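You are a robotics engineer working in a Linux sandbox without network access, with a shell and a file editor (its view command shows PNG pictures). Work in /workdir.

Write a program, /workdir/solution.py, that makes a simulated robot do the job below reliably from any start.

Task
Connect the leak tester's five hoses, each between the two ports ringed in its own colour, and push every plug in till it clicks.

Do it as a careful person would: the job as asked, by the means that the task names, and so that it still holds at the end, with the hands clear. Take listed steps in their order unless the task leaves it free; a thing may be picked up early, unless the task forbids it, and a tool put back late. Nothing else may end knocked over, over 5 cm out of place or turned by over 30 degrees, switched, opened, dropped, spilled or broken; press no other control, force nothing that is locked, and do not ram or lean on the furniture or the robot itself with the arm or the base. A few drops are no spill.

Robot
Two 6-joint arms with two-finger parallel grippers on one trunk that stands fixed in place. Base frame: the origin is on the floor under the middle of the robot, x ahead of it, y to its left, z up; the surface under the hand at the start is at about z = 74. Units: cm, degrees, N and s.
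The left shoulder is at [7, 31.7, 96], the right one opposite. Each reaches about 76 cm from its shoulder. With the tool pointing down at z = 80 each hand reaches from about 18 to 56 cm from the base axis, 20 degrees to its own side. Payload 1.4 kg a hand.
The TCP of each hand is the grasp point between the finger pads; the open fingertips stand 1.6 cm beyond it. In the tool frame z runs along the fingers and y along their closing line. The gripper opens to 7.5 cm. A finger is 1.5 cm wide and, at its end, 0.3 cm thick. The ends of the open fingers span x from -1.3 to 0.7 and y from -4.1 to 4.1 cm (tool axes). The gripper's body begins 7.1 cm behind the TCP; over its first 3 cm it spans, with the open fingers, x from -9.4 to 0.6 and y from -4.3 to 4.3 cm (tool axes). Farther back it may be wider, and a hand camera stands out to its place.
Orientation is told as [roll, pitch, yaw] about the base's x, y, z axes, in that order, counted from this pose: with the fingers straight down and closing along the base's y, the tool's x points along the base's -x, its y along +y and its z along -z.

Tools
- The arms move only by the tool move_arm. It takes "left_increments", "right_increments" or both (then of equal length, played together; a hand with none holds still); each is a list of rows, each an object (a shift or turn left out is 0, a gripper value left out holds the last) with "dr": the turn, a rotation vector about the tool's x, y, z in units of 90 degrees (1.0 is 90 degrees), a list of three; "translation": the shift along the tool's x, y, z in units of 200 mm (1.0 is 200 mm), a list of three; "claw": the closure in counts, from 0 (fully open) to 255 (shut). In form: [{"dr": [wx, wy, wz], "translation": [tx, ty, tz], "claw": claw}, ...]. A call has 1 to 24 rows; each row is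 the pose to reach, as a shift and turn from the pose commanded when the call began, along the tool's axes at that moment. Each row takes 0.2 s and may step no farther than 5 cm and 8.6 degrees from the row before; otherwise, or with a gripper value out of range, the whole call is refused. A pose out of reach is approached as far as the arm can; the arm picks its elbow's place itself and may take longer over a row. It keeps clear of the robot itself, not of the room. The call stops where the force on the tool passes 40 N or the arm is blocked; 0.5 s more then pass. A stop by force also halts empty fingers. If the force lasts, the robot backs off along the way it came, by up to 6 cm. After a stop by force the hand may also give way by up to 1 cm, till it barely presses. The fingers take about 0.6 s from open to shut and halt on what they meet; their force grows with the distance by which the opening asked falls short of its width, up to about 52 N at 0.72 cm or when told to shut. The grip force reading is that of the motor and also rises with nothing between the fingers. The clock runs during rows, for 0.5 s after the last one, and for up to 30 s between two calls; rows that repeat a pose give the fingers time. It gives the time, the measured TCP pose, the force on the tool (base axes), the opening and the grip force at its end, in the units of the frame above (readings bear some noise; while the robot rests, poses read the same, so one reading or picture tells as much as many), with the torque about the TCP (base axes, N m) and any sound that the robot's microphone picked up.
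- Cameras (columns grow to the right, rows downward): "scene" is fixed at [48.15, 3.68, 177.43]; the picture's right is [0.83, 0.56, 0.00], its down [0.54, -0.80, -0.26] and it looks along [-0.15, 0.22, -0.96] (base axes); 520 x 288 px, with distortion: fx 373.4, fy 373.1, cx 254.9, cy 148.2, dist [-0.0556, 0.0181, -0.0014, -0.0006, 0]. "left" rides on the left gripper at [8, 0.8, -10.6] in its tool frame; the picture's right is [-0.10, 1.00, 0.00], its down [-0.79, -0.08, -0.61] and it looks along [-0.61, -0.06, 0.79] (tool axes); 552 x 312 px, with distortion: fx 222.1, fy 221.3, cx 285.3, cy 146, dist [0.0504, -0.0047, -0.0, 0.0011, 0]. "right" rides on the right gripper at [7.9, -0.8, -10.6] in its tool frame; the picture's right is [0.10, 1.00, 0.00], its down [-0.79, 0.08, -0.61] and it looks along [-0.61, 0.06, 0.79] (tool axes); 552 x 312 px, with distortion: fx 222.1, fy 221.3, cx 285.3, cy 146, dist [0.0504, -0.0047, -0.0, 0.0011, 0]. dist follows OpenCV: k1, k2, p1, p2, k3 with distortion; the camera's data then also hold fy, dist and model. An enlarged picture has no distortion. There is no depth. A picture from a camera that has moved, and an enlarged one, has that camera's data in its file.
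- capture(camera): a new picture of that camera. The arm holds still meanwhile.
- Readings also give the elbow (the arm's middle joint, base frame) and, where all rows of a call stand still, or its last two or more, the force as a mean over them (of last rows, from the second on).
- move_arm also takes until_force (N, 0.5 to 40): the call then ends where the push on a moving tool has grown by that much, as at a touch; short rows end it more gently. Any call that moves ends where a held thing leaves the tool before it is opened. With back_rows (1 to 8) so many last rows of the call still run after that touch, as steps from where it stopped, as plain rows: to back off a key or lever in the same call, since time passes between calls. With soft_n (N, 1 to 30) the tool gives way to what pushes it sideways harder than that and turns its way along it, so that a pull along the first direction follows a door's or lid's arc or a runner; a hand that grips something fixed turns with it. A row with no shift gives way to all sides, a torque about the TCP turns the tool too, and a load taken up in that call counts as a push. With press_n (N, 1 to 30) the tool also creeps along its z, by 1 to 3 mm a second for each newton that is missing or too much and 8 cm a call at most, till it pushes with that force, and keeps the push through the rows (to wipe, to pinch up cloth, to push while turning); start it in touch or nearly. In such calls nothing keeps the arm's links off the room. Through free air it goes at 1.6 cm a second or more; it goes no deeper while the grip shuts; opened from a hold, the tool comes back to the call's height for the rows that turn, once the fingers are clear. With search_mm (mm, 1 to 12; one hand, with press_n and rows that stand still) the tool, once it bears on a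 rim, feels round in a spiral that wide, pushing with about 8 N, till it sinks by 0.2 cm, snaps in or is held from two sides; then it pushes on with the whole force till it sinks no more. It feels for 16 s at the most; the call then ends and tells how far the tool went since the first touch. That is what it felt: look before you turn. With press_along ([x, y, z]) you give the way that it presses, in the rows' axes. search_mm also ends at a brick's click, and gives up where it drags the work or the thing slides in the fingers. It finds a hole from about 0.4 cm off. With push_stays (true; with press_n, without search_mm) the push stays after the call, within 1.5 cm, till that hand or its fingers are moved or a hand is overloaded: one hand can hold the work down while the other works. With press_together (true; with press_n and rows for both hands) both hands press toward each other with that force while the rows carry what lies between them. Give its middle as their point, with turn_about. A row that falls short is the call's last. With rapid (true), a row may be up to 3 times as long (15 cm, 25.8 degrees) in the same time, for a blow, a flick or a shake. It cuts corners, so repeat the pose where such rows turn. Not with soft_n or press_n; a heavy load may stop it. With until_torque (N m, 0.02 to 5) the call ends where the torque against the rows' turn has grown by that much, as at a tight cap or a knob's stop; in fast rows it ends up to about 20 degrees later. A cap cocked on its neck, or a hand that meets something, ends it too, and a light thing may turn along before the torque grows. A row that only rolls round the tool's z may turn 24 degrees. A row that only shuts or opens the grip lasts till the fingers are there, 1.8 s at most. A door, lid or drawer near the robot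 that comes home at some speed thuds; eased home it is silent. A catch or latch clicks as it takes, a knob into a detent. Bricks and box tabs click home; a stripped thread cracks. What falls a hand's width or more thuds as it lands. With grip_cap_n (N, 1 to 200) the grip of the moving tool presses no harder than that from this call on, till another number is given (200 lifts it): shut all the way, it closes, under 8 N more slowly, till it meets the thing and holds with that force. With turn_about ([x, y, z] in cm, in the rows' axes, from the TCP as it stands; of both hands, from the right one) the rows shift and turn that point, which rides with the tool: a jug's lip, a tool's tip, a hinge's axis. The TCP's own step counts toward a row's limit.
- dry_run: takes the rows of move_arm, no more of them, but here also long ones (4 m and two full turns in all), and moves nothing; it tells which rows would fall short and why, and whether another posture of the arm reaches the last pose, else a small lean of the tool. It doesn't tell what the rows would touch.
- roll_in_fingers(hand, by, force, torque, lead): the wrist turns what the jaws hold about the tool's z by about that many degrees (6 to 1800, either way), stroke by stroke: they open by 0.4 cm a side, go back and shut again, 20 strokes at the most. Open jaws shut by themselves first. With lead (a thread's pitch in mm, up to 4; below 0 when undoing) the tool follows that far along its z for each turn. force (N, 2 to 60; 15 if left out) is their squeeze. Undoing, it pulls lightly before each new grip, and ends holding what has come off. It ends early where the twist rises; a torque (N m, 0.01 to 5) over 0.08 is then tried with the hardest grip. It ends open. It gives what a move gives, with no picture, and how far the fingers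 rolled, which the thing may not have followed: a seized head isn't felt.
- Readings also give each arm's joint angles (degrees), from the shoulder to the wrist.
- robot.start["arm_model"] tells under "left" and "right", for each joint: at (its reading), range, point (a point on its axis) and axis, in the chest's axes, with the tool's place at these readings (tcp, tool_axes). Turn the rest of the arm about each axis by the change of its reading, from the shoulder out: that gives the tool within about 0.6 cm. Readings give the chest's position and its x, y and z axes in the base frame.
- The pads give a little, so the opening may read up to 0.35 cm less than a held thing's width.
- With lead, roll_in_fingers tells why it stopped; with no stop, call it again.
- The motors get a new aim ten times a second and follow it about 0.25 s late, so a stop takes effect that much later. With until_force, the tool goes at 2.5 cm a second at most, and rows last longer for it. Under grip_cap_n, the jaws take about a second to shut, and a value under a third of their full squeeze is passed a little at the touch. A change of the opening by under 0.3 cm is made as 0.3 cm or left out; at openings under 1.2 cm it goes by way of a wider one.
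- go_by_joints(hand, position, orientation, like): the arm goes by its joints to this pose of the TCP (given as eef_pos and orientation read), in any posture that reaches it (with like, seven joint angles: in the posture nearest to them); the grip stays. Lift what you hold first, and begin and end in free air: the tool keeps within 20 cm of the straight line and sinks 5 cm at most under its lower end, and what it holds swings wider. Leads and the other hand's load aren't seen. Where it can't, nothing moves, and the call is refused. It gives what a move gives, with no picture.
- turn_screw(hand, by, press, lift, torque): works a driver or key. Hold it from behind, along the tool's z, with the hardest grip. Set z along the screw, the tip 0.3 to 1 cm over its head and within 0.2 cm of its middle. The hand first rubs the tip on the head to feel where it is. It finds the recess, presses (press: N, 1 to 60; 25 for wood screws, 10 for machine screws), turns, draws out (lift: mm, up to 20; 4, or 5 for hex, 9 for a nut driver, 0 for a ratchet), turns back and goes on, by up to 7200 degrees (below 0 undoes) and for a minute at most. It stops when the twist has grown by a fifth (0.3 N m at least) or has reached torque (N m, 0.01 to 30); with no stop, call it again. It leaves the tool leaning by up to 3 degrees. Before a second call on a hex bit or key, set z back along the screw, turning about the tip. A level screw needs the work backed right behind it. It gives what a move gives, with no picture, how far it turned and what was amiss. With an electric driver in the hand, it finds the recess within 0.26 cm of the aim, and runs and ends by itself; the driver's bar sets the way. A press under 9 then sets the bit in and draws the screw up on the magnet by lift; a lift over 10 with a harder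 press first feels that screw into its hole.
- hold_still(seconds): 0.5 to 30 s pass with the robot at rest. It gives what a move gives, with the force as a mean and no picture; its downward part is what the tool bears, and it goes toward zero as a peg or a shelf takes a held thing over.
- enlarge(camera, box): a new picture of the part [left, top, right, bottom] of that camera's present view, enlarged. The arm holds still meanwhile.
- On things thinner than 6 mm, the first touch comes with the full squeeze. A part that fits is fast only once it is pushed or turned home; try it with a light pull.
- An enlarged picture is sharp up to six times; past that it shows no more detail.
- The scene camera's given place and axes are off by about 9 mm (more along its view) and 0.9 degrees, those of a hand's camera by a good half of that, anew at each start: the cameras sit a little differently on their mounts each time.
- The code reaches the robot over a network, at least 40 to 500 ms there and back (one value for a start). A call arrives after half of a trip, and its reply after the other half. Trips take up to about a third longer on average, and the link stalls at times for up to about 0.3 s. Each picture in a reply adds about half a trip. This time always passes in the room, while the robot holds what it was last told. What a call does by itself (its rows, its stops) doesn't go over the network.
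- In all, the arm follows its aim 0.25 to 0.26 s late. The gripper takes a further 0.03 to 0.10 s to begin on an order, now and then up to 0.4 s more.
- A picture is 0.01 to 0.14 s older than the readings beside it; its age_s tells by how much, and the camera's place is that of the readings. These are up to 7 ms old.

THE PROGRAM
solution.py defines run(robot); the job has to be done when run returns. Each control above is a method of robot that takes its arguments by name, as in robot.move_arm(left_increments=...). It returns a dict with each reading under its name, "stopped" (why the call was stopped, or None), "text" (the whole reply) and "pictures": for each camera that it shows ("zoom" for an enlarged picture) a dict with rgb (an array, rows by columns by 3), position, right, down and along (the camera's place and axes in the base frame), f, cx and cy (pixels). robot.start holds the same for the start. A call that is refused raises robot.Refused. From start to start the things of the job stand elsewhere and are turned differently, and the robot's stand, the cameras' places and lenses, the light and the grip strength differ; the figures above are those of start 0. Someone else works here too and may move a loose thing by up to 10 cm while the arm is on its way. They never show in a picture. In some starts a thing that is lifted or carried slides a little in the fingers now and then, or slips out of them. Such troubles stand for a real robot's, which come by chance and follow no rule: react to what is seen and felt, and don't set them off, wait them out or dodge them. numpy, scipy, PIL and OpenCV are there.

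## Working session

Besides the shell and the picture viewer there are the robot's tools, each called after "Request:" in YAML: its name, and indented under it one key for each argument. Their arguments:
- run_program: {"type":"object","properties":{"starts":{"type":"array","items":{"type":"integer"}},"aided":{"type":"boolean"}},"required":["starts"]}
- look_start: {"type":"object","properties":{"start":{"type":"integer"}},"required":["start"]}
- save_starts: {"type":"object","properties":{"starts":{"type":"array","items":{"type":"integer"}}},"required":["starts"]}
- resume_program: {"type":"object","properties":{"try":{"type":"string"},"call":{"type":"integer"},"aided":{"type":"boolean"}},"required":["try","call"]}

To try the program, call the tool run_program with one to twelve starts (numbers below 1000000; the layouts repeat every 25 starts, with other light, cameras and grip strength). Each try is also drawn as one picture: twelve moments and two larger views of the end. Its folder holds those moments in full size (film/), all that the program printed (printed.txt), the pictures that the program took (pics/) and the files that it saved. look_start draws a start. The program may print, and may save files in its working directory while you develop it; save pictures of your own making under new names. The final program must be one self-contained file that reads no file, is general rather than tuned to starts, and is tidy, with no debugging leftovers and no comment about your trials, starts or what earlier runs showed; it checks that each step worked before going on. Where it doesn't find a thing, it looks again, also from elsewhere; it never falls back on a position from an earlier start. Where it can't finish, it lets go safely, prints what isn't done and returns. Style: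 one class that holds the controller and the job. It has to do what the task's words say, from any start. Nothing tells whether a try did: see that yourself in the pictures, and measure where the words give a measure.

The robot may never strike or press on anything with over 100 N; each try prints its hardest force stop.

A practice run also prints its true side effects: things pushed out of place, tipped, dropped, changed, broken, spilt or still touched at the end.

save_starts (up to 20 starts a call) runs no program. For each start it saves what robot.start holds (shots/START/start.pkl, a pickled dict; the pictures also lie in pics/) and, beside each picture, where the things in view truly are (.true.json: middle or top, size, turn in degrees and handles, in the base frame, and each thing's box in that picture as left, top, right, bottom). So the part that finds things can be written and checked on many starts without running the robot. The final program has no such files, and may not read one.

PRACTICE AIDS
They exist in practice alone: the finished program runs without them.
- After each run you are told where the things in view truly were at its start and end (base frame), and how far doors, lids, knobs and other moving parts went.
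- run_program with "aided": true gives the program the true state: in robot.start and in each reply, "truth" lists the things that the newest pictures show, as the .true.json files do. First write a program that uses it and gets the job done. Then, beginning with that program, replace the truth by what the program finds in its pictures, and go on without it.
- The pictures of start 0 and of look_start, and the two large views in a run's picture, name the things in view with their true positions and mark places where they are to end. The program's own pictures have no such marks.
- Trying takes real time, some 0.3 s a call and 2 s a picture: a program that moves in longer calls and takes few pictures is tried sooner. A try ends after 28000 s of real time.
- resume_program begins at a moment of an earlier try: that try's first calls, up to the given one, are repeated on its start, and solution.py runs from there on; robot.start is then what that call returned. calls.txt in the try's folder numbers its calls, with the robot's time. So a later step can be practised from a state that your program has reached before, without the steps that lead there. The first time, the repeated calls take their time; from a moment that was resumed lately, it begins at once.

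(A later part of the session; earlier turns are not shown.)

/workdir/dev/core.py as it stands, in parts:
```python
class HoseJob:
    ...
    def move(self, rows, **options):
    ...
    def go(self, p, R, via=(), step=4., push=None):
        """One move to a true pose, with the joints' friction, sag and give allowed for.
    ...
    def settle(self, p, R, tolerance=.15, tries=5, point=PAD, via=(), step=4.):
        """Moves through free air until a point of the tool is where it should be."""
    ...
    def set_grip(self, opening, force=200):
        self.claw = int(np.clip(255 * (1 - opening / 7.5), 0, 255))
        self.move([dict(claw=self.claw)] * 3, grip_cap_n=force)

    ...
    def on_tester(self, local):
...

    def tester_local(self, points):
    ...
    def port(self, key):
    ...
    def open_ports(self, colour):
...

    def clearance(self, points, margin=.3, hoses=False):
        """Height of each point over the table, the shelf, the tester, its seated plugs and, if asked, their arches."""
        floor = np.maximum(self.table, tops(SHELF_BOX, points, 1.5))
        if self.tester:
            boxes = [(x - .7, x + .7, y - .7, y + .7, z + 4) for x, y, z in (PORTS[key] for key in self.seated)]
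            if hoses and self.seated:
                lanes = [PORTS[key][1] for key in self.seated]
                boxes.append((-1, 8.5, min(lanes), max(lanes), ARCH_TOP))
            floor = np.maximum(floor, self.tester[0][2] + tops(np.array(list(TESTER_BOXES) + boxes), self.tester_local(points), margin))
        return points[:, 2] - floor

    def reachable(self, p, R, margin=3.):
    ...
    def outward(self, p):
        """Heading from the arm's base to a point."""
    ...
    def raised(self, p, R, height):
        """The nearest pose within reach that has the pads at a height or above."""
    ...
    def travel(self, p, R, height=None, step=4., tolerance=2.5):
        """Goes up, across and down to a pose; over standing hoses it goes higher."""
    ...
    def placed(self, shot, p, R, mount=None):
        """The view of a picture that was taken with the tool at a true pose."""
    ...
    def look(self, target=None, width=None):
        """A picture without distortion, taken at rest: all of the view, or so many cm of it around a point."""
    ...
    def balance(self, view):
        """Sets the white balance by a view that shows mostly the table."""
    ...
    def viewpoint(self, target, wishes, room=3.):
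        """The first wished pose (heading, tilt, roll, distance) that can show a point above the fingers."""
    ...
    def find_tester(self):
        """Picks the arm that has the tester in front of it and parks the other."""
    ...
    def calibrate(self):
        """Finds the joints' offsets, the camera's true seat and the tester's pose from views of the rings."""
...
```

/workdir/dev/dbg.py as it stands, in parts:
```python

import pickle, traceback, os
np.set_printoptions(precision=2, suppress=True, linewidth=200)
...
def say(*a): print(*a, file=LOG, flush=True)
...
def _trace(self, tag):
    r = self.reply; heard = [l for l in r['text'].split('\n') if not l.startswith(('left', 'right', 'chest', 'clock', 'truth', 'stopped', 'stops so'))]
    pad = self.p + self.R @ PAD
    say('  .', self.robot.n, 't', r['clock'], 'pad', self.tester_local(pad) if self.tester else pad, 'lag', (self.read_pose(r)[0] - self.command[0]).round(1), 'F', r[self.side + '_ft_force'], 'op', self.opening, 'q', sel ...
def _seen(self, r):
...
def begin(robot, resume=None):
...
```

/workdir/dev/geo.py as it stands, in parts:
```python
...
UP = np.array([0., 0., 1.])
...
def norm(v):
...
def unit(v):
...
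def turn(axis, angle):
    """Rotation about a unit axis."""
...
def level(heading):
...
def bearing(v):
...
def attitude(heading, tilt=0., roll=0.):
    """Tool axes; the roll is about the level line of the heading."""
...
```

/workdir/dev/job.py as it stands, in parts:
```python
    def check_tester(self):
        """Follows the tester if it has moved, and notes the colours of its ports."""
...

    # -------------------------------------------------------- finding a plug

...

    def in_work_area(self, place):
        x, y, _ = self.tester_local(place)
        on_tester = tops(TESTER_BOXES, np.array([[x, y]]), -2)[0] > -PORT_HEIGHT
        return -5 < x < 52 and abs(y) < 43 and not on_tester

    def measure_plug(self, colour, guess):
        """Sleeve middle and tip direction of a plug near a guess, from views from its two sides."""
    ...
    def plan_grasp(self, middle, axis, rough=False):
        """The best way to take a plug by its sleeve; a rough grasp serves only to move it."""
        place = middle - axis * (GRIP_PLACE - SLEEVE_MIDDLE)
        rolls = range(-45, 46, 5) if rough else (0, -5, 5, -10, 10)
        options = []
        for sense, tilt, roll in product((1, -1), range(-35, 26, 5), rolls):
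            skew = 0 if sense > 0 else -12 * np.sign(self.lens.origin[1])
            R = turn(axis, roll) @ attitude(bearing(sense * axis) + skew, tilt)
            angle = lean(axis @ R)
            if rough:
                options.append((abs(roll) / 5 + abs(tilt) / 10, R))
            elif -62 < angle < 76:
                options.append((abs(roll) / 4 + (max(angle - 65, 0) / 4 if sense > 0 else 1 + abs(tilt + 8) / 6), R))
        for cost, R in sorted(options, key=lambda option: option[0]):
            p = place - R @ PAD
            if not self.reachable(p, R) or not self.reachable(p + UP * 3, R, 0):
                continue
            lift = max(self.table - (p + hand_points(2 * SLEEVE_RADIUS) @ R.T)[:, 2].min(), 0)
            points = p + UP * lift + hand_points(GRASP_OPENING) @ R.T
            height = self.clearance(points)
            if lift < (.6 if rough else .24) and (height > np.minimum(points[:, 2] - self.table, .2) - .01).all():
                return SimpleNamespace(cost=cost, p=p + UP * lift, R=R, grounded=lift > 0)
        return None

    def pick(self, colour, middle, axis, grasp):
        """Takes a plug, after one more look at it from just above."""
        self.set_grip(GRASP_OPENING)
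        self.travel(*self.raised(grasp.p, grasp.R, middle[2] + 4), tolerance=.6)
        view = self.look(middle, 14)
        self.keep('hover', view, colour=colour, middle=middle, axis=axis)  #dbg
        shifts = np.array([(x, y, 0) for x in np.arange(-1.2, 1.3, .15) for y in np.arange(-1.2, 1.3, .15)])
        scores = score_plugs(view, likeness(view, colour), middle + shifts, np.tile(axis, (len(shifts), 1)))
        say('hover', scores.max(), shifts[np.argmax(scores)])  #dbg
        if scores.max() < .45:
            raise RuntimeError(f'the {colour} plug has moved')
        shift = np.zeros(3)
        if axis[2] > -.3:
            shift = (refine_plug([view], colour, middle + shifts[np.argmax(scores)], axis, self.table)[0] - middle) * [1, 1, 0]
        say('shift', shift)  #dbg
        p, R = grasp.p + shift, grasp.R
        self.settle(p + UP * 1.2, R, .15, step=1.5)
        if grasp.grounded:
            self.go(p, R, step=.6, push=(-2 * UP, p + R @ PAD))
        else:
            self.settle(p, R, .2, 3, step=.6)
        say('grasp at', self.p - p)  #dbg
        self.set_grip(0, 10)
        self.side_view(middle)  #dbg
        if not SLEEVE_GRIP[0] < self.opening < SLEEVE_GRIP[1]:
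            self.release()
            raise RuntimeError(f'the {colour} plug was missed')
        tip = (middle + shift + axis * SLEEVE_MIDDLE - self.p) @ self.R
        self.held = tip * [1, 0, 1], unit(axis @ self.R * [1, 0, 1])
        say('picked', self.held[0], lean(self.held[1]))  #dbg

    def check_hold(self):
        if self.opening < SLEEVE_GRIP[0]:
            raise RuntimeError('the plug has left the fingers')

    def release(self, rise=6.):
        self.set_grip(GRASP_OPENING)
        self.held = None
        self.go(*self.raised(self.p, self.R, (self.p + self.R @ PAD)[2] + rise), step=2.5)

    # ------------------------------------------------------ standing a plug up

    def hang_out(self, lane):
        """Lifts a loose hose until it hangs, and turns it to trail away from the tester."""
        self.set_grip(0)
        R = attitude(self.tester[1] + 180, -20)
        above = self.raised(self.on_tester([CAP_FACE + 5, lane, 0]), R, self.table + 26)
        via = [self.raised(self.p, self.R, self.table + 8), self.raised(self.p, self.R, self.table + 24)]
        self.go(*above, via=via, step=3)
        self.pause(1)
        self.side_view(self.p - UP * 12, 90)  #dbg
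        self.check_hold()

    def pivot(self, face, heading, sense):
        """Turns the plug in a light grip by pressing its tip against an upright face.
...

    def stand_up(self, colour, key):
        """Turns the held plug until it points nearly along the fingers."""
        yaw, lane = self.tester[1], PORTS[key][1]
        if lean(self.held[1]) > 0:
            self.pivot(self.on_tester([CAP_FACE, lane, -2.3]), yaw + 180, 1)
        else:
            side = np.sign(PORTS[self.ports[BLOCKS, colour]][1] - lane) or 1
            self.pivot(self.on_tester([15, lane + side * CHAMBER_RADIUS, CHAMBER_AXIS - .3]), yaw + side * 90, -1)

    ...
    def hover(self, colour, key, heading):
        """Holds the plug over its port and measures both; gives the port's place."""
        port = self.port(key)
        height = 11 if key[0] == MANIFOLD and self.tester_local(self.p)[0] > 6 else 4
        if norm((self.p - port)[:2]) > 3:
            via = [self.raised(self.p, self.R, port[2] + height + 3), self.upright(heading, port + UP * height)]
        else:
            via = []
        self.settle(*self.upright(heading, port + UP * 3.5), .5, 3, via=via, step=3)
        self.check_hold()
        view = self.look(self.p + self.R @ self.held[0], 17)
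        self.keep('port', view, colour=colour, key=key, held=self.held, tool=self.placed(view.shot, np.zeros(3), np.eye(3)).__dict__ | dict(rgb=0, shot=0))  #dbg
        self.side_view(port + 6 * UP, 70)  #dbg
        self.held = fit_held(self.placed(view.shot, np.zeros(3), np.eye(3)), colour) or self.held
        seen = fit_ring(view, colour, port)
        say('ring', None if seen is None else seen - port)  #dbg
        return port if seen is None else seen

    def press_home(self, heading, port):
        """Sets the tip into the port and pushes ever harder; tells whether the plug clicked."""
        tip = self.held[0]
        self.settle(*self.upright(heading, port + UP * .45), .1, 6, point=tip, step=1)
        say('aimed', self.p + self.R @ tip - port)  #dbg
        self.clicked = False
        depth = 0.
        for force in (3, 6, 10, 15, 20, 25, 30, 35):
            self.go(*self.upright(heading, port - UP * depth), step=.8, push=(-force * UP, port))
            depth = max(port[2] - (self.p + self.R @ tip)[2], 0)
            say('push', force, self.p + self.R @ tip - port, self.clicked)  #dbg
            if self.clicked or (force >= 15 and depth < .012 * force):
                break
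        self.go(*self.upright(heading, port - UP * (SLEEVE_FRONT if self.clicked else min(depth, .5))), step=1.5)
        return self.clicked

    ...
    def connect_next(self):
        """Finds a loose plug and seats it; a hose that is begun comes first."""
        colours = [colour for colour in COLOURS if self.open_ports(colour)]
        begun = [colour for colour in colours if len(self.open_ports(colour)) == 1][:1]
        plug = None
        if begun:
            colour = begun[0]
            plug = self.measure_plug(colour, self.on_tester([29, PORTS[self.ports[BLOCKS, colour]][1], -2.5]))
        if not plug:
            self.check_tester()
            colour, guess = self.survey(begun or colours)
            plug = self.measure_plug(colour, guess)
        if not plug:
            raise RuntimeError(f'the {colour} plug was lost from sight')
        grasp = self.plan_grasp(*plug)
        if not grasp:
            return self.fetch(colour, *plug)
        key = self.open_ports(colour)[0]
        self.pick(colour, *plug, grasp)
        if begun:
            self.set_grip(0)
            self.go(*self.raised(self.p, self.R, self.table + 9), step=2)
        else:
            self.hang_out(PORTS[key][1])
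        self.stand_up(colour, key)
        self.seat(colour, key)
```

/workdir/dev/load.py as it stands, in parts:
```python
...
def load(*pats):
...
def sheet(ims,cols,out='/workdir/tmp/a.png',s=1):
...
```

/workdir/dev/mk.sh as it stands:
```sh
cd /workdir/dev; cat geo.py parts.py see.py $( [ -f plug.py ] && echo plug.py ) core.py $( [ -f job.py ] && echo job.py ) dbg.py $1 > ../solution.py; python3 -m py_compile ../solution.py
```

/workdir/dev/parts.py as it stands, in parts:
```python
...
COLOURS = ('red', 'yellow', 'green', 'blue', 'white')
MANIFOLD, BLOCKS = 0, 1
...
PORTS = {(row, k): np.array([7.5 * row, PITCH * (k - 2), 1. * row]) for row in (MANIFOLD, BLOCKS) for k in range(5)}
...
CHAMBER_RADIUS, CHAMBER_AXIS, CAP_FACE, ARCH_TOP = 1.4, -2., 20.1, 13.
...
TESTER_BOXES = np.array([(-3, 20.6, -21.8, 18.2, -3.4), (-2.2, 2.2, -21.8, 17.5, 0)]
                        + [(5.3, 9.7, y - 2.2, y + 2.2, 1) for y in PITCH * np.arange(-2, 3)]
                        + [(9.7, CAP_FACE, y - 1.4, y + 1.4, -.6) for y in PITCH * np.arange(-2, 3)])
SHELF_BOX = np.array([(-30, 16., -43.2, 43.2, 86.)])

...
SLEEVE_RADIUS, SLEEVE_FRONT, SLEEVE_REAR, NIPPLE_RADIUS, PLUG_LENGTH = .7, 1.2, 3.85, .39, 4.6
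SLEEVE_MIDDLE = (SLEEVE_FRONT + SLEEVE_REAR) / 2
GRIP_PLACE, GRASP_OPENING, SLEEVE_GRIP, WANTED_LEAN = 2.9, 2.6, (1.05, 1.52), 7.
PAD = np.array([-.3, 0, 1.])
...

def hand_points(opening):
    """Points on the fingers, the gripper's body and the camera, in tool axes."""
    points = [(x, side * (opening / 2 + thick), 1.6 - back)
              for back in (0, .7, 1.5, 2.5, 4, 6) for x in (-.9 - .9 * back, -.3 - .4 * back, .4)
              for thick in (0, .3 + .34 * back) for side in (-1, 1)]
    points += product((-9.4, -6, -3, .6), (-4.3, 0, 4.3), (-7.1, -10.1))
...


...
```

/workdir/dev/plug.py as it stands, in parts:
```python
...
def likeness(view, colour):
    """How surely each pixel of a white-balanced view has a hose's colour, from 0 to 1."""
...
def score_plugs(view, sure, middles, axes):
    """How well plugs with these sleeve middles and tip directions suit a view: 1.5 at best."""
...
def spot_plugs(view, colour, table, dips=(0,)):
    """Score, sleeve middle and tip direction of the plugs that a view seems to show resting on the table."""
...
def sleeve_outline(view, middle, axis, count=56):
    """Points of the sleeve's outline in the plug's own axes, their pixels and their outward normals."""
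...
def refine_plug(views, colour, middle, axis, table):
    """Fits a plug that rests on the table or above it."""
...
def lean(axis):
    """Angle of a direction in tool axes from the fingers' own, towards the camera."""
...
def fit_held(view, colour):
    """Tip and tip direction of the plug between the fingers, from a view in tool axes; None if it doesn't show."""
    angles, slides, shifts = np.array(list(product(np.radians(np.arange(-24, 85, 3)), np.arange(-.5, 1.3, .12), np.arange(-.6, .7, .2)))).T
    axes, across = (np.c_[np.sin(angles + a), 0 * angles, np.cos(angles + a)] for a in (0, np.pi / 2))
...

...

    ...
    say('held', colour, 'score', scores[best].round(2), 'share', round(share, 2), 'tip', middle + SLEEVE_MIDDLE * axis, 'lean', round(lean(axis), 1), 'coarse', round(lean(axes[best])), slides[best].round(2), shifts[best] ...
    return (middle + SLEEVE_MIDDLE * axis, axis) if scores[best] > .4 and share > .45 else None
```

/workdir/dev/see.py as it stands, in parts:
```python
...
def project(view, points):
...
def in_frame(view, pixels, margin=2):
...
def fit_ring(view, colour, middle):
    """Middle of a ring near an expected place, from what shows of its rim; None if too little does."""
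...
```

```bash
cd /workdir/dev; python3 - <<'E'
s=open('job.py').read()
def cut(s,a,b,new):
    i=s.index(a);j=s.index(b,i);return s[:i]+new+s[j:]
s=cut(s,"    # -------------------------------------------------------- finding a plug","    def in_work_area(",'''    def shortfall(self):
        """How far each end of the manifold has to move out for the hand to pass the robot's shelf."""
        ports = [self.port((MANIFOLD, k)) for k in range(5)]
        needs = [(SHELF_ROOM - x) * (abs(y) < SHELF_BOX[0, 3] + 4) for x, y, _ in ports]
        return np.array([max(needs[:2]), max(needs[3:])])

    def make_room(self):
        """Slides the tester out by a few cm where the shelf is in the hand's way."""
        if self.shortfall().max() < .4:
            return
        home = self.on_tester(TESTER_MIDDLE)
        self.clear_band(TESTER_BOXES[0, 1] + min(self.shortfall().max(), LONGEST_SLIDE) + 2.6)
        for _ in range(6):
            needs, spare = self.shortfall(), LONGEST_SLIDE - norm(self.on_tester(TESTER_MIDDLE) - home)
            say('room', needs, spare, self.tester)  #dbg
            if needs.max() < .4 or spare < .4:
                return
            self.pull_tester(4 * int(np.argmax(needs)), min(needs.max() + .2, 2 * spare))
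            self.check_tester()

    def clear_band(self, edge):
        """Moves the plugs that lie in the tester's way farther out."""
        for colour, _, guess, _ in self.scan(self.on_tester([32, 0, -4]), COLOURS, True):
            x, y, _ = self.tester_local(guess)
            plug = x < edge and abs(y + 2) < 23 and self.measure_plug(colour, guess)
            if plug:
                self.fetch(colour, *plug, edge + 1)

    def pull_tester(self, k, distance):
        """Takes one end of the tester by its block and draws it up and outwards, so that it slides."""
        out = level(self.tester[1])
        R = attitude(self.tester[1] + 180, 28)
        p = self.port((BLOCKS, k)) - 1.2 * UP - R @ PAD
        self.set_grip(5.6)
        self.travel(p - 4 * R[:, 2], R, self.table + 14, tolerance=.3)
        self.settle(p, R, .3, 2, step=1.5)
        self.set_grip(0)
        if self.opening > 3.8:
            start, force, moved = self.p, 12, 0.
            while force < 36 and moved < distance:
                self.go(start + out * min(moved + .6, distance), R, step=3, push=(force * unit(out + UP), p + R @ PAD))
                before, moved = moved, (self.p - start) @ out - .02 * force
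                force += 3 if moved < before + .5 else 0
                say('pull', force, self.p - start)  #dbg
                if self.p[2] > start[2] + 1.5:
                    break
            self.go(start + out * max(moved, 0), R, step=3)
        self.side_view(self.p, 90)  #dbg
        self.set_grip(5.6)
        self.go(self.p - 5 * R[:, 2], R, step=2.5)

    # -------------------------------------------------------- finding a plug

    def scan(self, target, colours, bare=False):
        """Colour, score, sleeve middle and tip direction of the loose plugs around a place on the table."""
        pose = self.viewpoint(target, [(self.outward(target) + 180, t, 0, d) for t in (-5, -15, -25, -35) for d in (38, 44, 50)])
        if not pose:
            return []
        self.travel(*pose)
        view = self.look(target, 54)
        if bare:
            self.balance(view)
        self.keep('survey', view)  #dbg
        return [(colour, score, middle, axis) for colour in colours
                for score, middle, axis in spot_plugs(view, colour, self.table, (0, 20, 40) if self.is_begun(colour) else (0,))
                if self.in_work_area(middle) and in_frame(view, project(view, middle + np.outer((-4, 3), axis))).all()]

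    def survey(self, colours):
        """Looks over the table until it shows a plug that can be taken; gives the handiest one seen."""
        found = []
        for k, (x, y) in enumerate(((32, 0), (32, 26), (32, -26), (12, 30), (12, -30), (45, 12), (45, -12))):
            for colour, score, middle, axis in self.scan(self.on_tester([x, y, -4]), colours, k == 0):
                grasp = self.plan_grasp(middle, axis)
                cost = norm((middle - self.arm.points[0])[:2]) / 10 + (grasp.cost if grasp else 20) + 8 * max(1.15 - score, 0)
                found.append((cost, colour, middle))
                say('spotted', colour, round(score, 2), self.tester_local(middle), axis, round(cost, 1))  #dbg
            if found and (min(plug[0] for plug in found) < 15 or k >= 2):
                return min(found, key=lambda plug: plug[0])[1:]
        raise RuntimeError(f'no loose plug in sight: {", ".join(colours)}')

''')
s=s.replace("not self.reachable(p + UP * 3, R, 0)","not self.reachable(p - 4 * R[:, 2], R, 0)")
s=cut(s,"    def pick(","    def check_hold(",'''    def pick(self, colour, middle, axis, grasp):
        """Takes a plug, after one more look at it from just above."""
        p, R = grasp.p, grasp.R
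        self.claw = claw_for(GRASP_OPENING)
        self.travel(p - 4 * R[:, 2], R, tolerance=.8)
        view = self.look(middle, 14)
        self.keep('hover', view, colour=colour, middle=middle, axis=axis)  #dbg
        shifts = np.array([(x, y, 0) for x in np.arange(-1.2, 1.3, .15) for y in np.arange(-1.2, 1.3, .15)])
        scores = score_plugs(view, likeness(view, colour), middle + shifts, np.tile(axis, (len(shifts), 1)))
        if scores.max() < .45:
            raise RuntimeError(f'the {colour} plug has moved')
        shift = np.zeros(3)
        if axis[2] > -.3:
            shift = (refine_plug([view], colour, middle + shifts[np.argmax(scores)], axis, self.table)[0] - middle) * [1, 1, 0]
        say('hover', scores.max().round(2), shifts[np.argmax(scores)], 'shift', shift)  #dbg
        p = p + shift
        self.settle(p - 1.5 * R[:, 2], R, .25, 3, step=2)
        if grasp.grounded:
            self.go(p - .4 * UP, R, step=1)
        else:
            self.settle(p, R, .25, 3, step=1)
        say('grasp at', (self.p - p) @ R, 'dz', (self.p - p)[2])  #dbg
        self.set_grip(0, 10)
        self.side_view(middle)  #dbg
        if not SLEEVE_GRIP[0] < self.opening < SLEEVE_GRIP[1]:
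            self.release()
            raise RuntimeError(f'the {colour} plug was missed')
        along = unit(axis @ self.R * [1, 0, 1])
        self.held = PAD + along * ((middle + shift + axis * SLEEVE_MIDDLE - self.p - self.R @ PAD) @ axis), along
        say('picked', self.opening, self.held[0], round(lean(self.held[1])))  #dbg

    def fetch(self, colour, middle, axis, edge=24.5):
        """Drags a plug to where it can be taken well, beyond an edge in front of the tester."""
        grasp = self.plan_grasp(middle, axis, True)
        if not grasp:
            raise RuntimeError(f'the {colour} plug is out of reach')
        far_end = middle - HOSE_SPAN * level(bearing(axis))
        for angle, pull in sorted(product(range(-80, 81, 5), (0, 3, 6, 10, 15)), key=lambda c: abs(c[0]) / 3 + c[1]):
            way = level(bearing(axis) + angle)
            place = np.r_[(far_end + (HOSE_SPAN + pull) * way)[:2], self.table + SLEEVE_RADIUS]
            x, y, _ = self.tester_local(place)
            swivel = turn(UP, angle)
            p, R = place + swivel @ (grasp.p - middle), swivel @ grasp.R
            if norm(place - middle) > 3 and x > edge and abs(y) < 36 and self.reachable(p, R):
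                trials = [self.plan_grasp(place + level(self.outward(place)) * 2, turn(UP, a) @ way) for a in (-8, 8)]
                if all(trial and trial.cost < 2.6 for trial in trials):
                    break
        else:
            raise RuntimeError(f'there is no better place for the {colour} plug')
        say('fetch', colour, self.tester_local(middle), '->', self.tester_local(place), angle, pull, 'cost', grasp.cost)  #dbg
        self.pick(colour, middle, axis, grasp)
        self.go(p + .2 * UP, R, via=[(self.p - 3 * self.R[:, 2], self.R), (p + 2.5 * UP, R)], step=2.5)
        self.side_view(place)  #dbg
        self.release()

''')
s=cut(s,"    def hang_out(","    def stand_up(",'''    def hang_out(self, colour, lane):
        """Lifts a loose hose until it hangs, and turns it to trail away from the tester."""
        self.set_grip(0)
        R = attitude(self.tester[1] + 180, -20)
        above = self.raised(self.on_tester([CAP_FACE + 5, lane, 0]), R, self.table + 26)
        self.go(*above, via=[self.raised(self.p, self.R, self.table + 8), self.raised(self.p, self.R, self.table + 24)])
        self.side_view(self.p - UP * 12, 90)  #dbg
        self.measure_hold(colour)

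    def measure_hold(self, colour):
        """Finds how the plug sits in the fingers; gives the view."""
        self.check_hold()
        view = self.look(self.p + self.R @ self.held[0], 17)
        tool = self.placed(view.shot, np.zeros(3), np.eye(3))
        self.keep('held', view, colour=colour, held=self.held, tool=(tool.origin, tool.axes))  #dbg
        self.held = fit_held(tool, colour) or self.held
        return view

    def pivot(self, face, heading, sense):
        """Turns the plug in a light grip by pressing its tip against a face.

        The face is a cap on the camera's side (sense 1), where the fingertips end the stroke,
        or a chamber's flank on the other side (sense -1).
        """
        tip, axis = self.held
        angle, length, way = lean(axis), (tip - PAD) @ axis, level(heading) * sense
        first = np.clip(sense * 45 - angle, -22, 25) if abs(angle) > 25 else -WANTED_LEAN
        slant = angle + first

        def pose(share, last, shift=0):
            R = attitude(heading, first + (last - first) * share)
            pad = face - way * NIPPLE_RADIUS - length * attitude(heading, slant * (1 - share))[:, 2]
            if sense > 0:
                pad = np.r_[(pad - way * .3 * share)[:2], face[2] - .55 + .3 * (1 - share)]
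            return pad + shift - R @ PAD, R

        last = next((t for t in (-WANTED_LEAN, -12, -17) if self.reachable(*pose(1, t, -way), 1)), -20)
        above = pose(0, last, 6 * UP - way)
        self.settle(*pose(0, last, -.6 * way), .4, 2, via=[self.raised(*above, self.table + 11), above], step=3)
        self.side_view(face)  #dbg
        self.set_grip(0, 2)
        arc, force = [pose(share, last) for share in (.25, .5, .75)], 3.2 if sense > 0 else 1.4
        for _ in range(4):
            self.go(*pose(1, last), via=arc, step=.7, push=(way * force, face))
            self.side_view(face)  #dbg
            short = (pose(1, last)[0] - self.p) @ way
            say('pivot', sense, round(slant), round(force, 1), 'short', round(short, 2), 'dz', round(self.p[2] - pose(1, last)[0][2], 2))  #dbg
            if short < (.7 if sense > 0 else .3):
                break
            arc, force = [], force + .3 + .5 * short
        self.set_grip(0)
        axis = turn((0, 1, 0), -last) @ UP
        self.held = PAD + length * axis, axis
        self.go(*pose(1, last, 8 * UP - way), via=[pose(1, last, UP - way)], step=3)
        self.check_hold()

''')
s=s.replace("self.on_tester([CAP_FACE, lane, -2.3])","self.on_tester([CAP_FACE, lane, 0])")
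s=cut(s,"        self.check_hold()\n        view = self.look(self.p + self.R @ self.held[0], 17)\n        self.keep('port'","        seen = fit_ring(",'''        view = self.measure_hold(colour)
        self.side_view(port + 6 * UP, 70)  #dbg
''')
s=s.replace("self.hang_out(PORTS[key][1])","self.hang_out(colour, PORTS[key][1])")
s=s.replace("if len(self.open_ports(colour)) == 1][:1]","if self.is_begun(colour)][:1]")
s=s.replace("for force in (3, 6, 10, 15, 20, 25, 30, 35):","for force in (3, 8, 15, 22, 28, 34):")
open('job.py','w').write(s)
s=open('core.py').read()
s=s.replace('''        self.claw = int(np.clip(255 * (1 - opening / 7.5), 0, 255))
        self.move([dict(claw=self.claw)] * 3, grip_cap_n=force)''','''        self.claw = claw_for(opening)
        self.move([dict(claw=self.claw)], grip_cap_n=force)''')
s=s.replace('''    def clearance(''','''    def is_begun(self, colour):
        return len(self.open_ports(colour)) == 1

    def clearance(''')
open('core.py','w').write(s)
s=open('parts.py').read()
s=s.replace("= 2.9, 2.6, (1.05, 1.52), 7.","= 2.7, 2.6, (1.05, 1.52), 7.\nHOSE_SPAN = 32.")
s=s.replace("SHELF_BOX = np.array([(-30, 16., -43.2, 43.2, 86.)])","TESTER_MIDDLE = np.array([8.8, -1.8, 0])\nSHELF_BOX = np.array([(-30, 16., -43.2, 43.2, 86.)])\nSHELF_ROOM, LONGEST_SLIDE = 21., 4.3")
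s=s.replace("def hand_points(",'''def claw_for(opening):
    return int(np.clip(255 * (1 - opening / 7.5), 0, 255))


def hand_points(''')
open('parts.py','w').write(s)
s=open('plug.py').read()
s=s.replace("np.arange(-24, 85, 3)), np.arange(-.5, 1.3, .12)","np.arange(-75, 85, 3)), np.arange(-.6, 1.1, .12)")
s=s.replace("if scores[best] > .4 and share > .45 else None","if scores[best] > .4 and share > .45 and norm(middle - PAD) < 1.4 else None")
open('plug.py','w').write(s)
s=open('dbg.py').read()
s=s.replace("import pickle, traceback, os","import pickle, traceback, os, time\nT0 = time.time()").replace("'t', r['clock'],","'t', r['clock'], 'w', round(os.times().elapsed - T0e),").replace("T0 = time.time()","T0e = os.times().elapsed")
open('dbg.py','w').write(s)
E
cat > x4.py <<'E'
def run(robot):
    global SIDE
    j = begin(robot)
    SIDE = j.scene['along'][2] > -.75
    try:
        j.find_tester(); j.calibrate(); j.check_tester(); j.mark()
        if j.shortfall().max() > .4:
            j.make_room()
        else:
            for k in range(2):
                j.mark(); j.connect_next()
        j.mark()
    except Exception: say(traceback.format_exc())
E
sh mk.sh x4.py && echo ok; cd ..; python3 - <<'E'
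import json
for s in range(40):
    j=json.load(open(f'/workdir/shots/{s}/pics/000_scene.json'));print(s,[round(v) for v in j['position']],round(j['along'][2],2),end='; ')
E
```

```text
ok
0 [48, 4, 177] -0.96; 1 [23, 117, 125] -0.45; 2 [21, 114, 106] -0.21; 3 [10, 114, 111] -0.29; 4 [-20, 92, 127] -0.44; 5 [12, 111, 110] -0.28; 6 [6, 97, 141] -0.63; 7 [5, 108, 117] -0.37; 8 [55, -37, 180] -0.99; 9 [44, 120, 123] -0.47; 10 [-4, 103, 136] -0.56; 11 [-14, -94, 120] -0.34; 12 [-11, 102, 115] -0.29; 13 [2, 102, 116] -0.33; 14 [33, 113, 119] -0.4; 15 [-14, 91, 127] -0.43; 16 [17, 119, 124] -0.44; 17 [10, 115, 126] -0.48; 18 [15, -100, 123] -0.45; 19 [16, 110, 127] -0.48; 20 [8, -107, 113] -0.31; 21 [6, 113, 125] -0.43; 22 [6, 118, 109] -0.26; 23 [31, 122, 115] -0.35; 24 [28, 124, 110] -0.29; 25 [48, 14, 180] -0.98; 26 [35, 123, 108] -0.27; 27 [-19, 87, 124] -0.42; 28 [4, 113, 106] -0.21; 29 [1, 113, 107] -0.26; 30 [3, 109, 106] -0.22; 31 [40, 118, 112] -0.34; 32 [-32, 63, 135] -0.53; 33 [60, -53, 220] -0.98; 34 [17, 113, 134] -0.54; 35 [-7, 101, 136] -0.56; 36 [-11, -97, 116] -0.32; 37 [35, 34, 184] -1.0; 38 [61, 10, 181] -0.97; 39 [74, 23, 190] -0.97; 
```

Request:
run_program:
  starts: [2,3,24,10]
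  aided: true

```text
start 2: the program ran to its end; ended at 179 s after 130 calls; force stops 0; side effects: leak plug blue chamber is still touched; picture: runs/028_start2/film.png
truly, at the start (base frame, cm): blue hose middle [51.1, 45.2, 74.4]; blue plug middle [51.8, 61.5, 74.7], turned 178.0 degrees; blue plug middle [50.6, 28.9, 74.7], turned -1.0 degrees; red hose middle [67.5, 36.1, 74.7]; red plug middle [69.6, 52.3, 74.7], turned -13.0 degrees; red plug middle [66.6, 19.8, 74.7], turned -179.0 degrees; white hose middle [67.7, 47.8, 74.4]; white plug middle [61.8, 63.1, 74.7], turned 19.0 degrees; white plug middle [73.5, 32.6, 74.7], turned -159.0 degrees; green hose middle [57.2, 23.4, 74.4]; green plug middle [54.6, 39.5, 74.7], turned 4.0 degrees; green plug middle [61.8, 7.8, 74.7], turned -159.0 degrees; yellow hose middle [61.9, 14.9, 74.4]; yellow plug middle [56.8, 30.4, 74.7], turned -162.0 degrees; yellow plug middle [67.6, -0.4, 74.7], turned 20.0 degrees; leak tester middle [35.2, 33.7, 76.8], turned -90.0 degrees
truly, at the end (base frame, cm): blue hose middle [45.7, 22.8, 84.7]; blue plug middle [58.1, 24.2, 75.8], turned 175.0 degrees; blue plug middle [33.7, 21.9, 81.9], turned -168.0 degrees; red hose middle [68.6, 36.1, 74.5]; red plug middle [69.9, 52.4, 74.7], turned -9.0 degrees; red plug middle [67.1, 19.9, 74.7], turned 172.0 degrees; white hose middle [67.8, 47.9, 74.4]; white plug middle [62.0, 63.1, 74.7], turned -164.0 degrees; white plug middle [73.6, 32.7, 74.7], turned 20.0 degrees; green hose middle [57.2, 23.4, 74.4]; green plug middle [54.6, 39.4, 74.7], turned 5.0 degrees; yellow hose middle [61.7, 14.8, 74.4]; yellow plug middle [56.8, 30.3, 74.7], turned -167.0 degrees; leak tester middle [35.2, 33.7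, 76.8], turned -90.0 degrees; hand nut middle [40.8, -29.2, 90.9], turned -90.0 degrees; end collar middle [40.8, -29.2, 88.9], turned -90.0 degrees

start 3: the program ran to its end; ended at 166 s after 121 calls; force stops 0; side effects: leak plug blue chamber is still touched; leak hose blue is still touched; picture: runs/028_start3/film.png
truly, at the start (base frame, cm): blue hose middle [50.0, 53.8, 74.4]; blue plug middle [50.0, 70.1, 74.7], turned 1.0 degrees; blue plug middle [50.0, 37.5, 74.7], turned 179.0 degrees; red hose middle [58.1, 47.7, 74.6]; red plug middle [51.7, 62.7, 74.7], turned 18.0 degrees; red plug middle [66.5, 33.8, 74.7], turned -142.0 degrees; white hose middle [60.5, 50.3, 74.4]; white plug middle [61.3, 66.6, 74.7], turned -178.0 degrees; white plug middle [58.3, 34.2, 74.7], turned -11.0 degrees; green hose middle [50.8, 11.8, 74.4]; green plug middle [51.7, 28.1, 74.7], turned -3.0 degrees; green plug middle [49.9, -4.4, 74.7], turned 173.0 degrees; yellow hose middle [54.7, 14.0, 74.4]; yellow plug middle [55.4, 30.3, 74.7], turned -2.0 degrees; yellow plug middle [53.9, -2.3, 74.7], turned 177.0 degrees; leak tester middle [33.8, 35.5, 76.8], turned -96.0 degrees
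truly, at the end (base frame, cm): blue hose middle [55.7, 24.4, 86.9]; blue plug middle [63.6, 30.7, 75.9], turned -174.0 degrees; blue plug middle [45.1, 22.1, 85.9], turned -175.0 degrees; red hose middle [58.8, 48.5, 74.6]; red plug middle [51.3, 62.9, 74.7], turned 19.0 degrees; red plug middle [69.0, 35.9, 74.7], turned -133.0 degrees; white hose middle [60.4, 50.3, 74.4]; white plug middle [60.9, 66.6, 74.7], turned -179.0 degrees; white plug middle [58.4, 34.1, 74.7], turned -8.0 degrees; green hose middle [50.8, 11.8, 74.4]; green plug middle [51.7, 28.1, 74.7], turned 5.0 degrees; green plug middle [49.9, -4.4, 74.7], turned 5.0 degrees; yellow hose middle [54.5, 14.2, 74.4]; yellow plug middle [55.0, 30.5, 74.7], turned -2.0 degrees; yellow plug middle [54.0, -2.1, 74.7], turned 176.0 degrees; leak tester middle [33.8, 35.5, 76.8], turned -96.0 degrees

start 24: the program ran to its end; ended at 44 s after 31 calls; force stops 0; side effects: none; picture: runs/028_start24/film.png
truly, at the start (base frame, cm): blue hose middle [42.2, 53.6, 74.5]; blue plug middle [41.6, 69.9, 74.7], turned 2.0 degrees; blue plug middle [43.2, 37.4, 74.7], turned -172.0 degrees; red hose middle [40.7, 57.7, 74.6]; red plug middle [34.3, 72.7, 74.7], turned 19.0 degrees; red plug middle [48.6, 43.5, 74.7], turned -145.0 degrees; white hose middle [55.0, 52.6, 74.4]; white plug middle [58.2, 68.6, 74.7], turned -10.0 degrees; white plug middle [51.9, 36.6, 74.7], turned -8.0 degrees; green hose middle [40.4, 10.4, 74.4]; green plug middle [44.0, 26.3, 74.7], turned -12.0 degrees; green plug middle [36.9, -5.5, 74.7], turned 163.0 degrees; yellow hose middle [57.6, 17.8, 74.4]; yellow plug middle [57.7, 34.1, 74.7], turned 0.0 degrees; yellow plug middle [57.4, 1.5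, 74.7], turned 179.0 degrees; leak tester middle [25.7, 35.4, 76.8], turned -86.0 degrees
truly, at the end (base frame, cm): blue hose middle [42.2, 53.6, 74.5]; blue plug middle [41.6, 69.9, 74.7], turned 2.0 degrees; blue plug middle [43.2, 37.4, 74.7], turned -172.0 degrees; red hose middle [40.7, 57.7, 74.6]; red plug middle [34.3, 72.7, 74.7], turned 19.0 degrees; red plug middle [48.6, 43.5, 74.7], turned -145.0 degrees; white hose middle [55.0, 52.6, 74.4]; white plug middle [58.2, 68.6, 74.7], turned -10.0 degrees; white plug middle [51.9, 36.6, 74.7], turned -8.0 degrees; green hose middle [40.4, 10.4, 74.4]; green plug middle [44.0, 26.3, 74.7], turned -12.0 degrees; green plug middle [36.9, -5.5, 74.7], turned 163.0 degrees; yellow hose middle [57.6, 17.8, 74.4]; yellow plug middle [57.7, 34.1, 74.7], turned 0.0 degrees; yellow plug middle [57.4, 1.5, 74.7], turned 179.0 degrees; leak tester middle [25.7, 35.4, 76.8], turned -86.0 degrees

start 10: the program ran to its end; ended at 100 s after 80 calls; force stops 0; side effects: none; picture: runs/028_start10/film.png
truly, at the start (base frame, cm): blue hose middle [44.1, 55.1, 74.4]; blue plug middle [45.1, 71.3, 74.7], turned -3.0 degrees; blue plug middle [43.0, 38.8, 74.7], turned 176.0 degrees; red hose middle [48.5, 52.7, 74.4]; red plug middle [48.4, 69.0, 74.7], turned 0.0 degrees; red plug middle [48.3, 36.4, 74.7], turned 178.0 degrees; white hose middle [57.4, 47.8, 74.4]; white plug middle [53.1, 63.6, 74.7], turned 16.0 degrees; white plug middle [61.7, 32.1, 74.7], turned -169.0 degrees; green hose middle [53.8, 18.2, 74.4]; green plug middle [54.8, 34.5, 74.7], turned 179.0 degrees; green plug middle [52.8, 2.0, 74.7], turned -1.0 degrees; yellow hose middle [55.9, 18.0, 74.6];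 yellow plug middle [48.7, 32.4, 74.7], turned 35.0 degrees; yellow plug middle [58.5, 2.2, 74.7], turned -177.0 degrees; leak tester middle [27.6, 38.2, 76.8], turned -87.0 degrees
truly, at the end (base frame, cm): blue hose middle [46.6, 55.4, 74.6]; blue plug middle [45.6, 71.7, 74.7], turned -177.0 degrees; blue plug middle [48.8, 39.2, 74.7], turned 7.0 degrees; red hose middle [48.2, 52.7, 74.4]; red plug middle [48.3, 69.0, 74.7], turned 0.0 degrees; red plug middle [47.9, 36.4, 74.7], turned -179.0 degrees; white hose middle [57.4, 47.8, 74.4]; white plug middle [53.1, 63.6, 74.7], turned 16.0 degrees; white plug middle [61.7, 32.1, 74.7], turned -169.0 degrees; green hose middle [53.8, 18.2, 74.4]; green plug middle [54.8, 34.5, 74.7], turned 179.0 degrees; green plug middle [52.8, 2.0, 74.7], turned -1.0 degrees; yellow hose middle [55.8, 18.0, 74.6]; yellow plug middle [48.6, 32.3, 74.7], turned 36.0 degrees; yellow plug middle [58.4, 2.1, 74.7], turned -177.0 degrees; leak tester middle [30.7, 38.8, 76.8], turned -90.0 degrees
```

```bash
cd /workdir; cat > dev/l.sh <<'E'
# compact log: l.sh run [from-pattern]
for d in /workdir/runs/$1*; do echo "#### $(basename $d) $(grep '^  \. [0-9]' $d/log.txt | tail -1 | cut -d' ' -f4-8)"; sed -n "/${2:-calibrated}/,\$p" $d/log.txt | grep -v -E "^  \. (side|pic)|^spotted|^  File|^    " | awk '/^  \. [0-9]/{n=$2; if ($0 ~ /stopped|heard|short/) {sub(/.*\] /,""); print n, $0}; next} {print n, $0}' | cut -c1-${W:-150}; done
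E
sh dev/l.sh 028; ls -la --time-style=full-iso runs/028*/solution.py runs/028*/log.txt | cut -c30-
```

```text
#### 028_start10 79 t 99.5 w 268
 calibrated [ 0.    0.08  0.1  -0.05 -1.99  2.97 -0.03 -0.59  0.18  0.8   0.18  0.18] (array([18.35, 39.04, 78.71]), np.float64(3.7074097266495967)) r
26 == mark 27 []
32 measured blue [24.63 -2.24 -3.98] [-0.01 -1.    0.  ]
32 fetch blue [24.63 -2.24 -3.98] -> [30.21 -2.15 -3.9 ] 10 0 cost 0.0
34 hover 1.5 [-0.15  0.3   0.  ] shift [-0.14  0.19  0.  ]
37 grasp at [ 0.11  0.07 -0.03] dz 0.025905512364630567
38 picked 1.32 [2.22 0.   1.01] 90
43 room [2.2 3.1] 4.3 (array([18.35, 39.04, 78.71]), np.float64(3.7074097266495967))
48 pull 15 [ 0.35 -0.16  0.09]
49 pull 18 [ 0.37 -0.13  0.1 ]
50 pull 21 [ 0.4  -0.12  0.11]
51 pull 24 [ 0.44 -0.12  0.11]
52 pull 27 [ 0.73 -0.07  0.18]
53 pull 27 [1.53 0.1  0.2 ]
54 pull 27 [2.37 0.29 0.25]
55 pull 27 [3.22 0.44 0.3 ]
56 pull 27 [4.01 0.58 0.29]
61 follow [ 2.23  1.43 -5.57] 9
61 room [0.87 0.  ] 2.149305733606018 (array([20.58, 40.47, 78.71]), np.float64(-1.8599458837469198))
68 pull 15 [0.2  0.11 0.07]
69 pull 18 [0.24 0.09 0.1 ]
70 pull 21 [0.25 0.1  0.11]
71 pull 24 [0.32 0.11 0.09]
72 pull 27 [0.58 0.06 0.09]
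73 pull 27 [ 1.18 -0.01  0.12]
74 pull 27 [ 1.84 -0.16  0.14]
79 follow [ 0.95 -0.35  2.71] 10
79 room [-0.64 -0.  ] 1.1196572102194624 (array([21.54, 40.12, 78.71]), np.float64(0.8483911386872567))
79 == mark 80 []
#### 028_start2 130 t 179.3 w 647
 calibrated [ 0.    0.19  0.9   1.7  -2.24  1.98  0.37 -0.15 -0.22  0.15 -0.01  0.02] (array([24.9 , 34.86, 78.7 ]), np.float64(-0.9457918864344612)) 
30 == mark 31 []
30 == mark 31 []
38 measured blue [24.78 -6.28 -3.98] [-0.07 -1.   -0.  ]
40 hover 1.5 [-0.45 -0.    0.  ] shift [-0.4   0.11  0.  ]
43 grasp at [0.02 0.04 0.37] dz -0.32565836394988423
44 picked 1.33 [1.86 0.   2.01] 65
47 held blue score 0.98 share 0.92 tip [ 1.34 -0.03  2.5 ] lean 71.0 coarse 84 -0.48 -0.6
53 pivot 1 49 3.2 short 0.1 dz 0.27
57 held blue score 0.99 share 0.98 tip [ 0.23 -0.02  4.09] lean 36.2 coarse 18 0.12 -0.4
57 ring [0.11 0.02 0.  ]
61 aimed [ 0.09 -0.01  0.47]
62 push 3 [ 0.18 -0.07  0.21] False
63 push 8 [0.17 0.04 0.14] False
64 push 15 [ 0.12 -0.06  0.06] False
66 held blue score 0.98 share 0.96 tip [ 0.28 -0.02  4.02] lean 36.2 coarse 39 0.0 -0.6
66 ring [ 0.17 -0.01  0.  ]
72 pivot 1 45 3.2 short 0.19 dz -0.07
76 held blue score 0.97 share 0.98 tip [-0.19 -0.03  4.24] lean 27.6 coarse 6 -0.12 -0.2
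76 ring [0.14 0.01 0.  ]
84 aimed [-0.22  0.1   0.23]
85 push 3 [-0.3   0.23 -0.42] False
86 push 8 [-0.35  0.1  -0.48] False
87 push 15 [-0.34  0.21 -0.54] False
88 push 22 [-0.38  0.21 -0.62] False
89 push 28 [-0.51  0.14 -0.69] False
90 push 34 [-0.82  0.33 -1.08] False
92 held blue score 0.97 share 0.98 tip [-0.18 -0.03  4.23] lean 27.8 coarse 6 -0.12 -0.2
92 ring [0.23 0.13 0.  ]
96 aimed [-0.01 -0.07  0.43]
97 push 3 [-0.48  0.21 -0.45] False
98 push 8 [-0.49  0.22 -0.49] False
99 push 15 [-0.52  0.11 -0.56] False
100 push 22 [-0.56  0.18 -0.63] False
101 push 28 [-0.57  0.18 -0.66] False
102 push 34 [-0.94  0.23 -1.02] False
104 held blue score 0.97 share 1.0 tip [-0.17 -0.03  4.23] lean 28.0 coarse 9 -0.12 -0.2
104 ring [0.15 0.02 0.  ]
108 aimed [-0.03 -0.04  0.37]
109 push 3 [-0.36  0.24 -0.45] False
110 push 8 [-0.39  0.17 -0.51] False
111 push 15 [-0.44  0.16 -0.58] False
112 push 22 [-0.44  0.15 -0.64] False
113 push 28 [-0.48  0.17 -0.7 ] False
114 push 34 [-0.84  0.33 -1.12] False
116 held blue score 0.97 share 0.98 tip [-0.3  -0.04  4.33] lean 25.0 coarse 9 -0.12 -0.2
116 ring [0.18 0.13 0.  ]
123 aimed [-0.06 -0.05  0.42]
124 push 3 [-0.42  0.19 -0.44] False
125 push 8 [-0.46  0.13 -0.49] False
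126 push 15 [-0.49  0.15 -0.57] False
127 push 22 [-0.52  0.21 -0.61] False
128 push 28 [-0.7   0.17 -0.78] False
129 push 34 [-0.94  0.35 -1.1 ] False
130 Traceback (most recent call last):
130 RuntimeError: the blue plug did not click
130 
#### 028_start24 30 t 43.8 w 96
 calibrated [ 0.   -0.02 -0.09 -2.35 -2.11  2.28 -0.04 -0.06 -0.65  0.03 -0.17 -0.07] (array([17.35, 36.14, 78.58]), np.float64(3.8136131409205984)) r
30 Traceback (most recent call last):
30 RuntimeError: the ports are not in sight
30 
#### 028_start3 121 t 166.1 w 657
 calibrated [-0.    0.22  0.71 -2.93  0.54 -1.51  0.38  0.13 -1.32 -0.16 -0.16 -0.01] (array([25.62, 38.58, 78.48]), np.float64(-5.878515064891603)) r
30 == mark 31 []
30 == mark 31 []
38 measured blue [25.14  2.12 -3.98] [-0.02 -1.    0.  ]
40 hover 1.5 [-0.15 -0.15  0.  ] shift [-0.14 -0.09  0.  ]
43 grasp at [-0.17 -0.09 -1.2 ] dz 1.015745743645894
44 picked 1.33 [2.   0.   2.08] 65
47 held blue score 0.97 share 0.9 tip [ 1.26 -0.02  2.69] lean 68.0 coarse 81 -0.36 -0.6
54 pivot 1 46 3.2 short 0.04 dz 0.28
58 held blue score 0.94 share 0.96 tip [ 0.32 -0.03  4.18] lean 36.4 coarse 18 0.24 -0.4
58 ring [-0.09 -0.07  0.  ]
63 aimed [ 0.06 -0.    0.44]
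64 push 3 [0.01 0.04 0.15] False
65 push 8 [-0.    0.06  0.13] False
66 push 15 [-0.05  0.02  0.08] False
68 held blue score 0.97 share 0.92 tip [ 0.29 -0.03  4.21] lean 35.5 coarse 21 0.24 -0.4
68 ring [-0.07 -0.05  0.  ]
72 aimed [ 0.07 -0.02  0.41]
73 push 3 [0.01 0.02 0.12] False
74 push 8 [0.02 0.06 0.11] False
75 push 15 [-0.01  0.02  0.08] False
77 held blue score 0.93 share 0.94 tip [ 0.36 -0.02  4.11] lean 36.9 coarse 30 0.24 -0.6
77 ring [-0.05  0.01  0.  ]
83 pivot 1 45 3.2 short 0.11 dz -0.15
87 held blue score 0.9 share 0.96 tip [-0.03 -0.02  4.36] lean 26.4 coarse 21 0.36 -0.6
87 ring [-0.02 -0.08  0.  ]
98 pivot 1 45 3.2 short 0.07 dz -0.11
102 held blue score 0.92 share 0.9 tip [ 0.22 -0.02  3.97] lean 33.1 coarse 27 0.12 -0.6
102 ring [-0.07 -0.06  0.  ]
108 pivot 1 45 3.2 short 0.09 dz -0.2
112 held blue score 0.92 share 0.94 tip [ 0.08 -0.03  4.05] lean 30.7 coarse 18 0.24 -0.6
112 ring [-0.07 -0.08  0.  ]
118 pivot 1 45 3.2 short 0.07 dz -0.11
121 Traceback (most recent call last):
121 RuntimeError: the blue plug did not click
121 
6 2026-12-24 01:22:55.705722108 +0000 runs/028_start10/log.txt
2 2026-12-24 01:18:23.721908443 +0000 runs/028_start10/solution.py
4 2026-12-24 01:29:12.241737990 +0000 runs/028_start2/log.txt
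2 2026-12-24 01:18:24.127398553 +0000 runs/028_start2/solution.py
6 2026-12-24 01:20:03.633714850 +0000 runs/028_start24/log.txt
2 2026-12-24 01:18:24.017485414 +0000 runs/028_start24/solution.py
3 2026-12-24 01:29:22.373738417 +0000 runs/028_start3/log.txt
2 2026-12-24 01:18:23.835573044 +0000 runs/028_start3/solution.py
```

```bash
cd /workdir; cat > tmp/t4.py <<'E'
exec(open('/workdir/dev/load.py').read())
say=print
D=[v for v in load('028_start2','028_start3') if v.tag=='held']
ims=[]
for v in D[:4]+D[7:9]:
    t=SimpleNamespace(rgb=v.rgb,f=v.f,centre=v.centre,origin=v.tool[0],axes=v.tool[1])
    print(v.run,v.n,'f',v.f,'origin',t.origin)
    r=fit_held(t,v.colour)
    T=[x for x in v.truth if x['name']==v.colour+' plug'];T=min(T,key=lambda x:norm(x['centre']-v.p));print('   truth',T['centre'],T.get('tilt'),'hand tilt',round(degrees(acos(-v.R[2,2])),1),'tcp',v.p)
    im=cv2.resize(v.rgb[60:260,176:376],None,fx=2.5,fy=2.5,interpolation=cv2.INTER_CUBIC)
    a=v.held[1];m=v.held[0]-SLEEVE_MIDDLE*a
    cv2.polylines(im,[np.int32(((sleeve_outline(t,m,a)[1]-[176,60]+.5)*2.5-.5)*16)],True,(255,0,255),1,cv2.LINE_AA,4)
    ims.append(im)
sheet(ims,3)
E
python3 tmp/t4.py
```

```text
028_start2 49 f 465.7 origin [  8.23   0.65 -10.86]
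held blue score 0.98 share 0.92 tip [ 1.33 -0.03  2.51] lean 71.0 coarse 84 -0.48 -0.6
   truth [50.9, 21.5, 100.0] 46 hand tilt 19.7 tcp [ 49.7   20.46 100.88]
028_start2 58 f 529.1 origin [  8.23   0.65 -10.86]
held blue score 0.99 share 0.98 tip [ 0.24 -0.02  4.09] lean 36.2 coarse 18 0.12 -0.4
   truth [33.5, 21.5, 84.6] 23 hand tilt 5.8 tcp [31.57 20.75 85.78]
028_start2 67 f 529.1 origin [  8.23   0.65 -10.86]
held blue score 0.98 share 0.96 tip [ 0.28 -0.02  4.02] lean 36.2 coarse 39 0.0 -0.6
   truth [33.9, 21.5, 85.2] 22 hand tilt 7.2 tcp [31.93 20.71 86.4 ]
028_start2 77 f 543.5 origin [  8.23   0.65 -10.86]
held blue score 0.98 share 0.98 tip [-0.19 -0.03  4.23] lean 27.6 coarse 6 -0.12 -0.2
   truth [33.7, 21.5, 85.4] 17 hand tilt 6.2 tcp [31.68 20.73 86.47]
028_start3 49 f 493.9 origin [  8.31   0.95 -11.91]
held blue score 0.97 share 0.9 tip [ 1.27 -0.02  2.69] lean 68.1 coarse 81 -0.36 -0.6
   truth [48.6, 21.7, 100.2] 45 hand tilt 20.0 tcp [ 49.16  21.97 100.76]
028_start3 59 f 559.4 origin [  8.31   0.95 -11.91]
held blue score 0.94 share 0.96 tip [ 0.32 -0.03  4.18] lean 36.4 coarse 18 0.24 -0.4
   truth [30.9, 23.6, 84.9] 20 hand tilt 6.4 tcp [31.12 23.9  85.74]
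```

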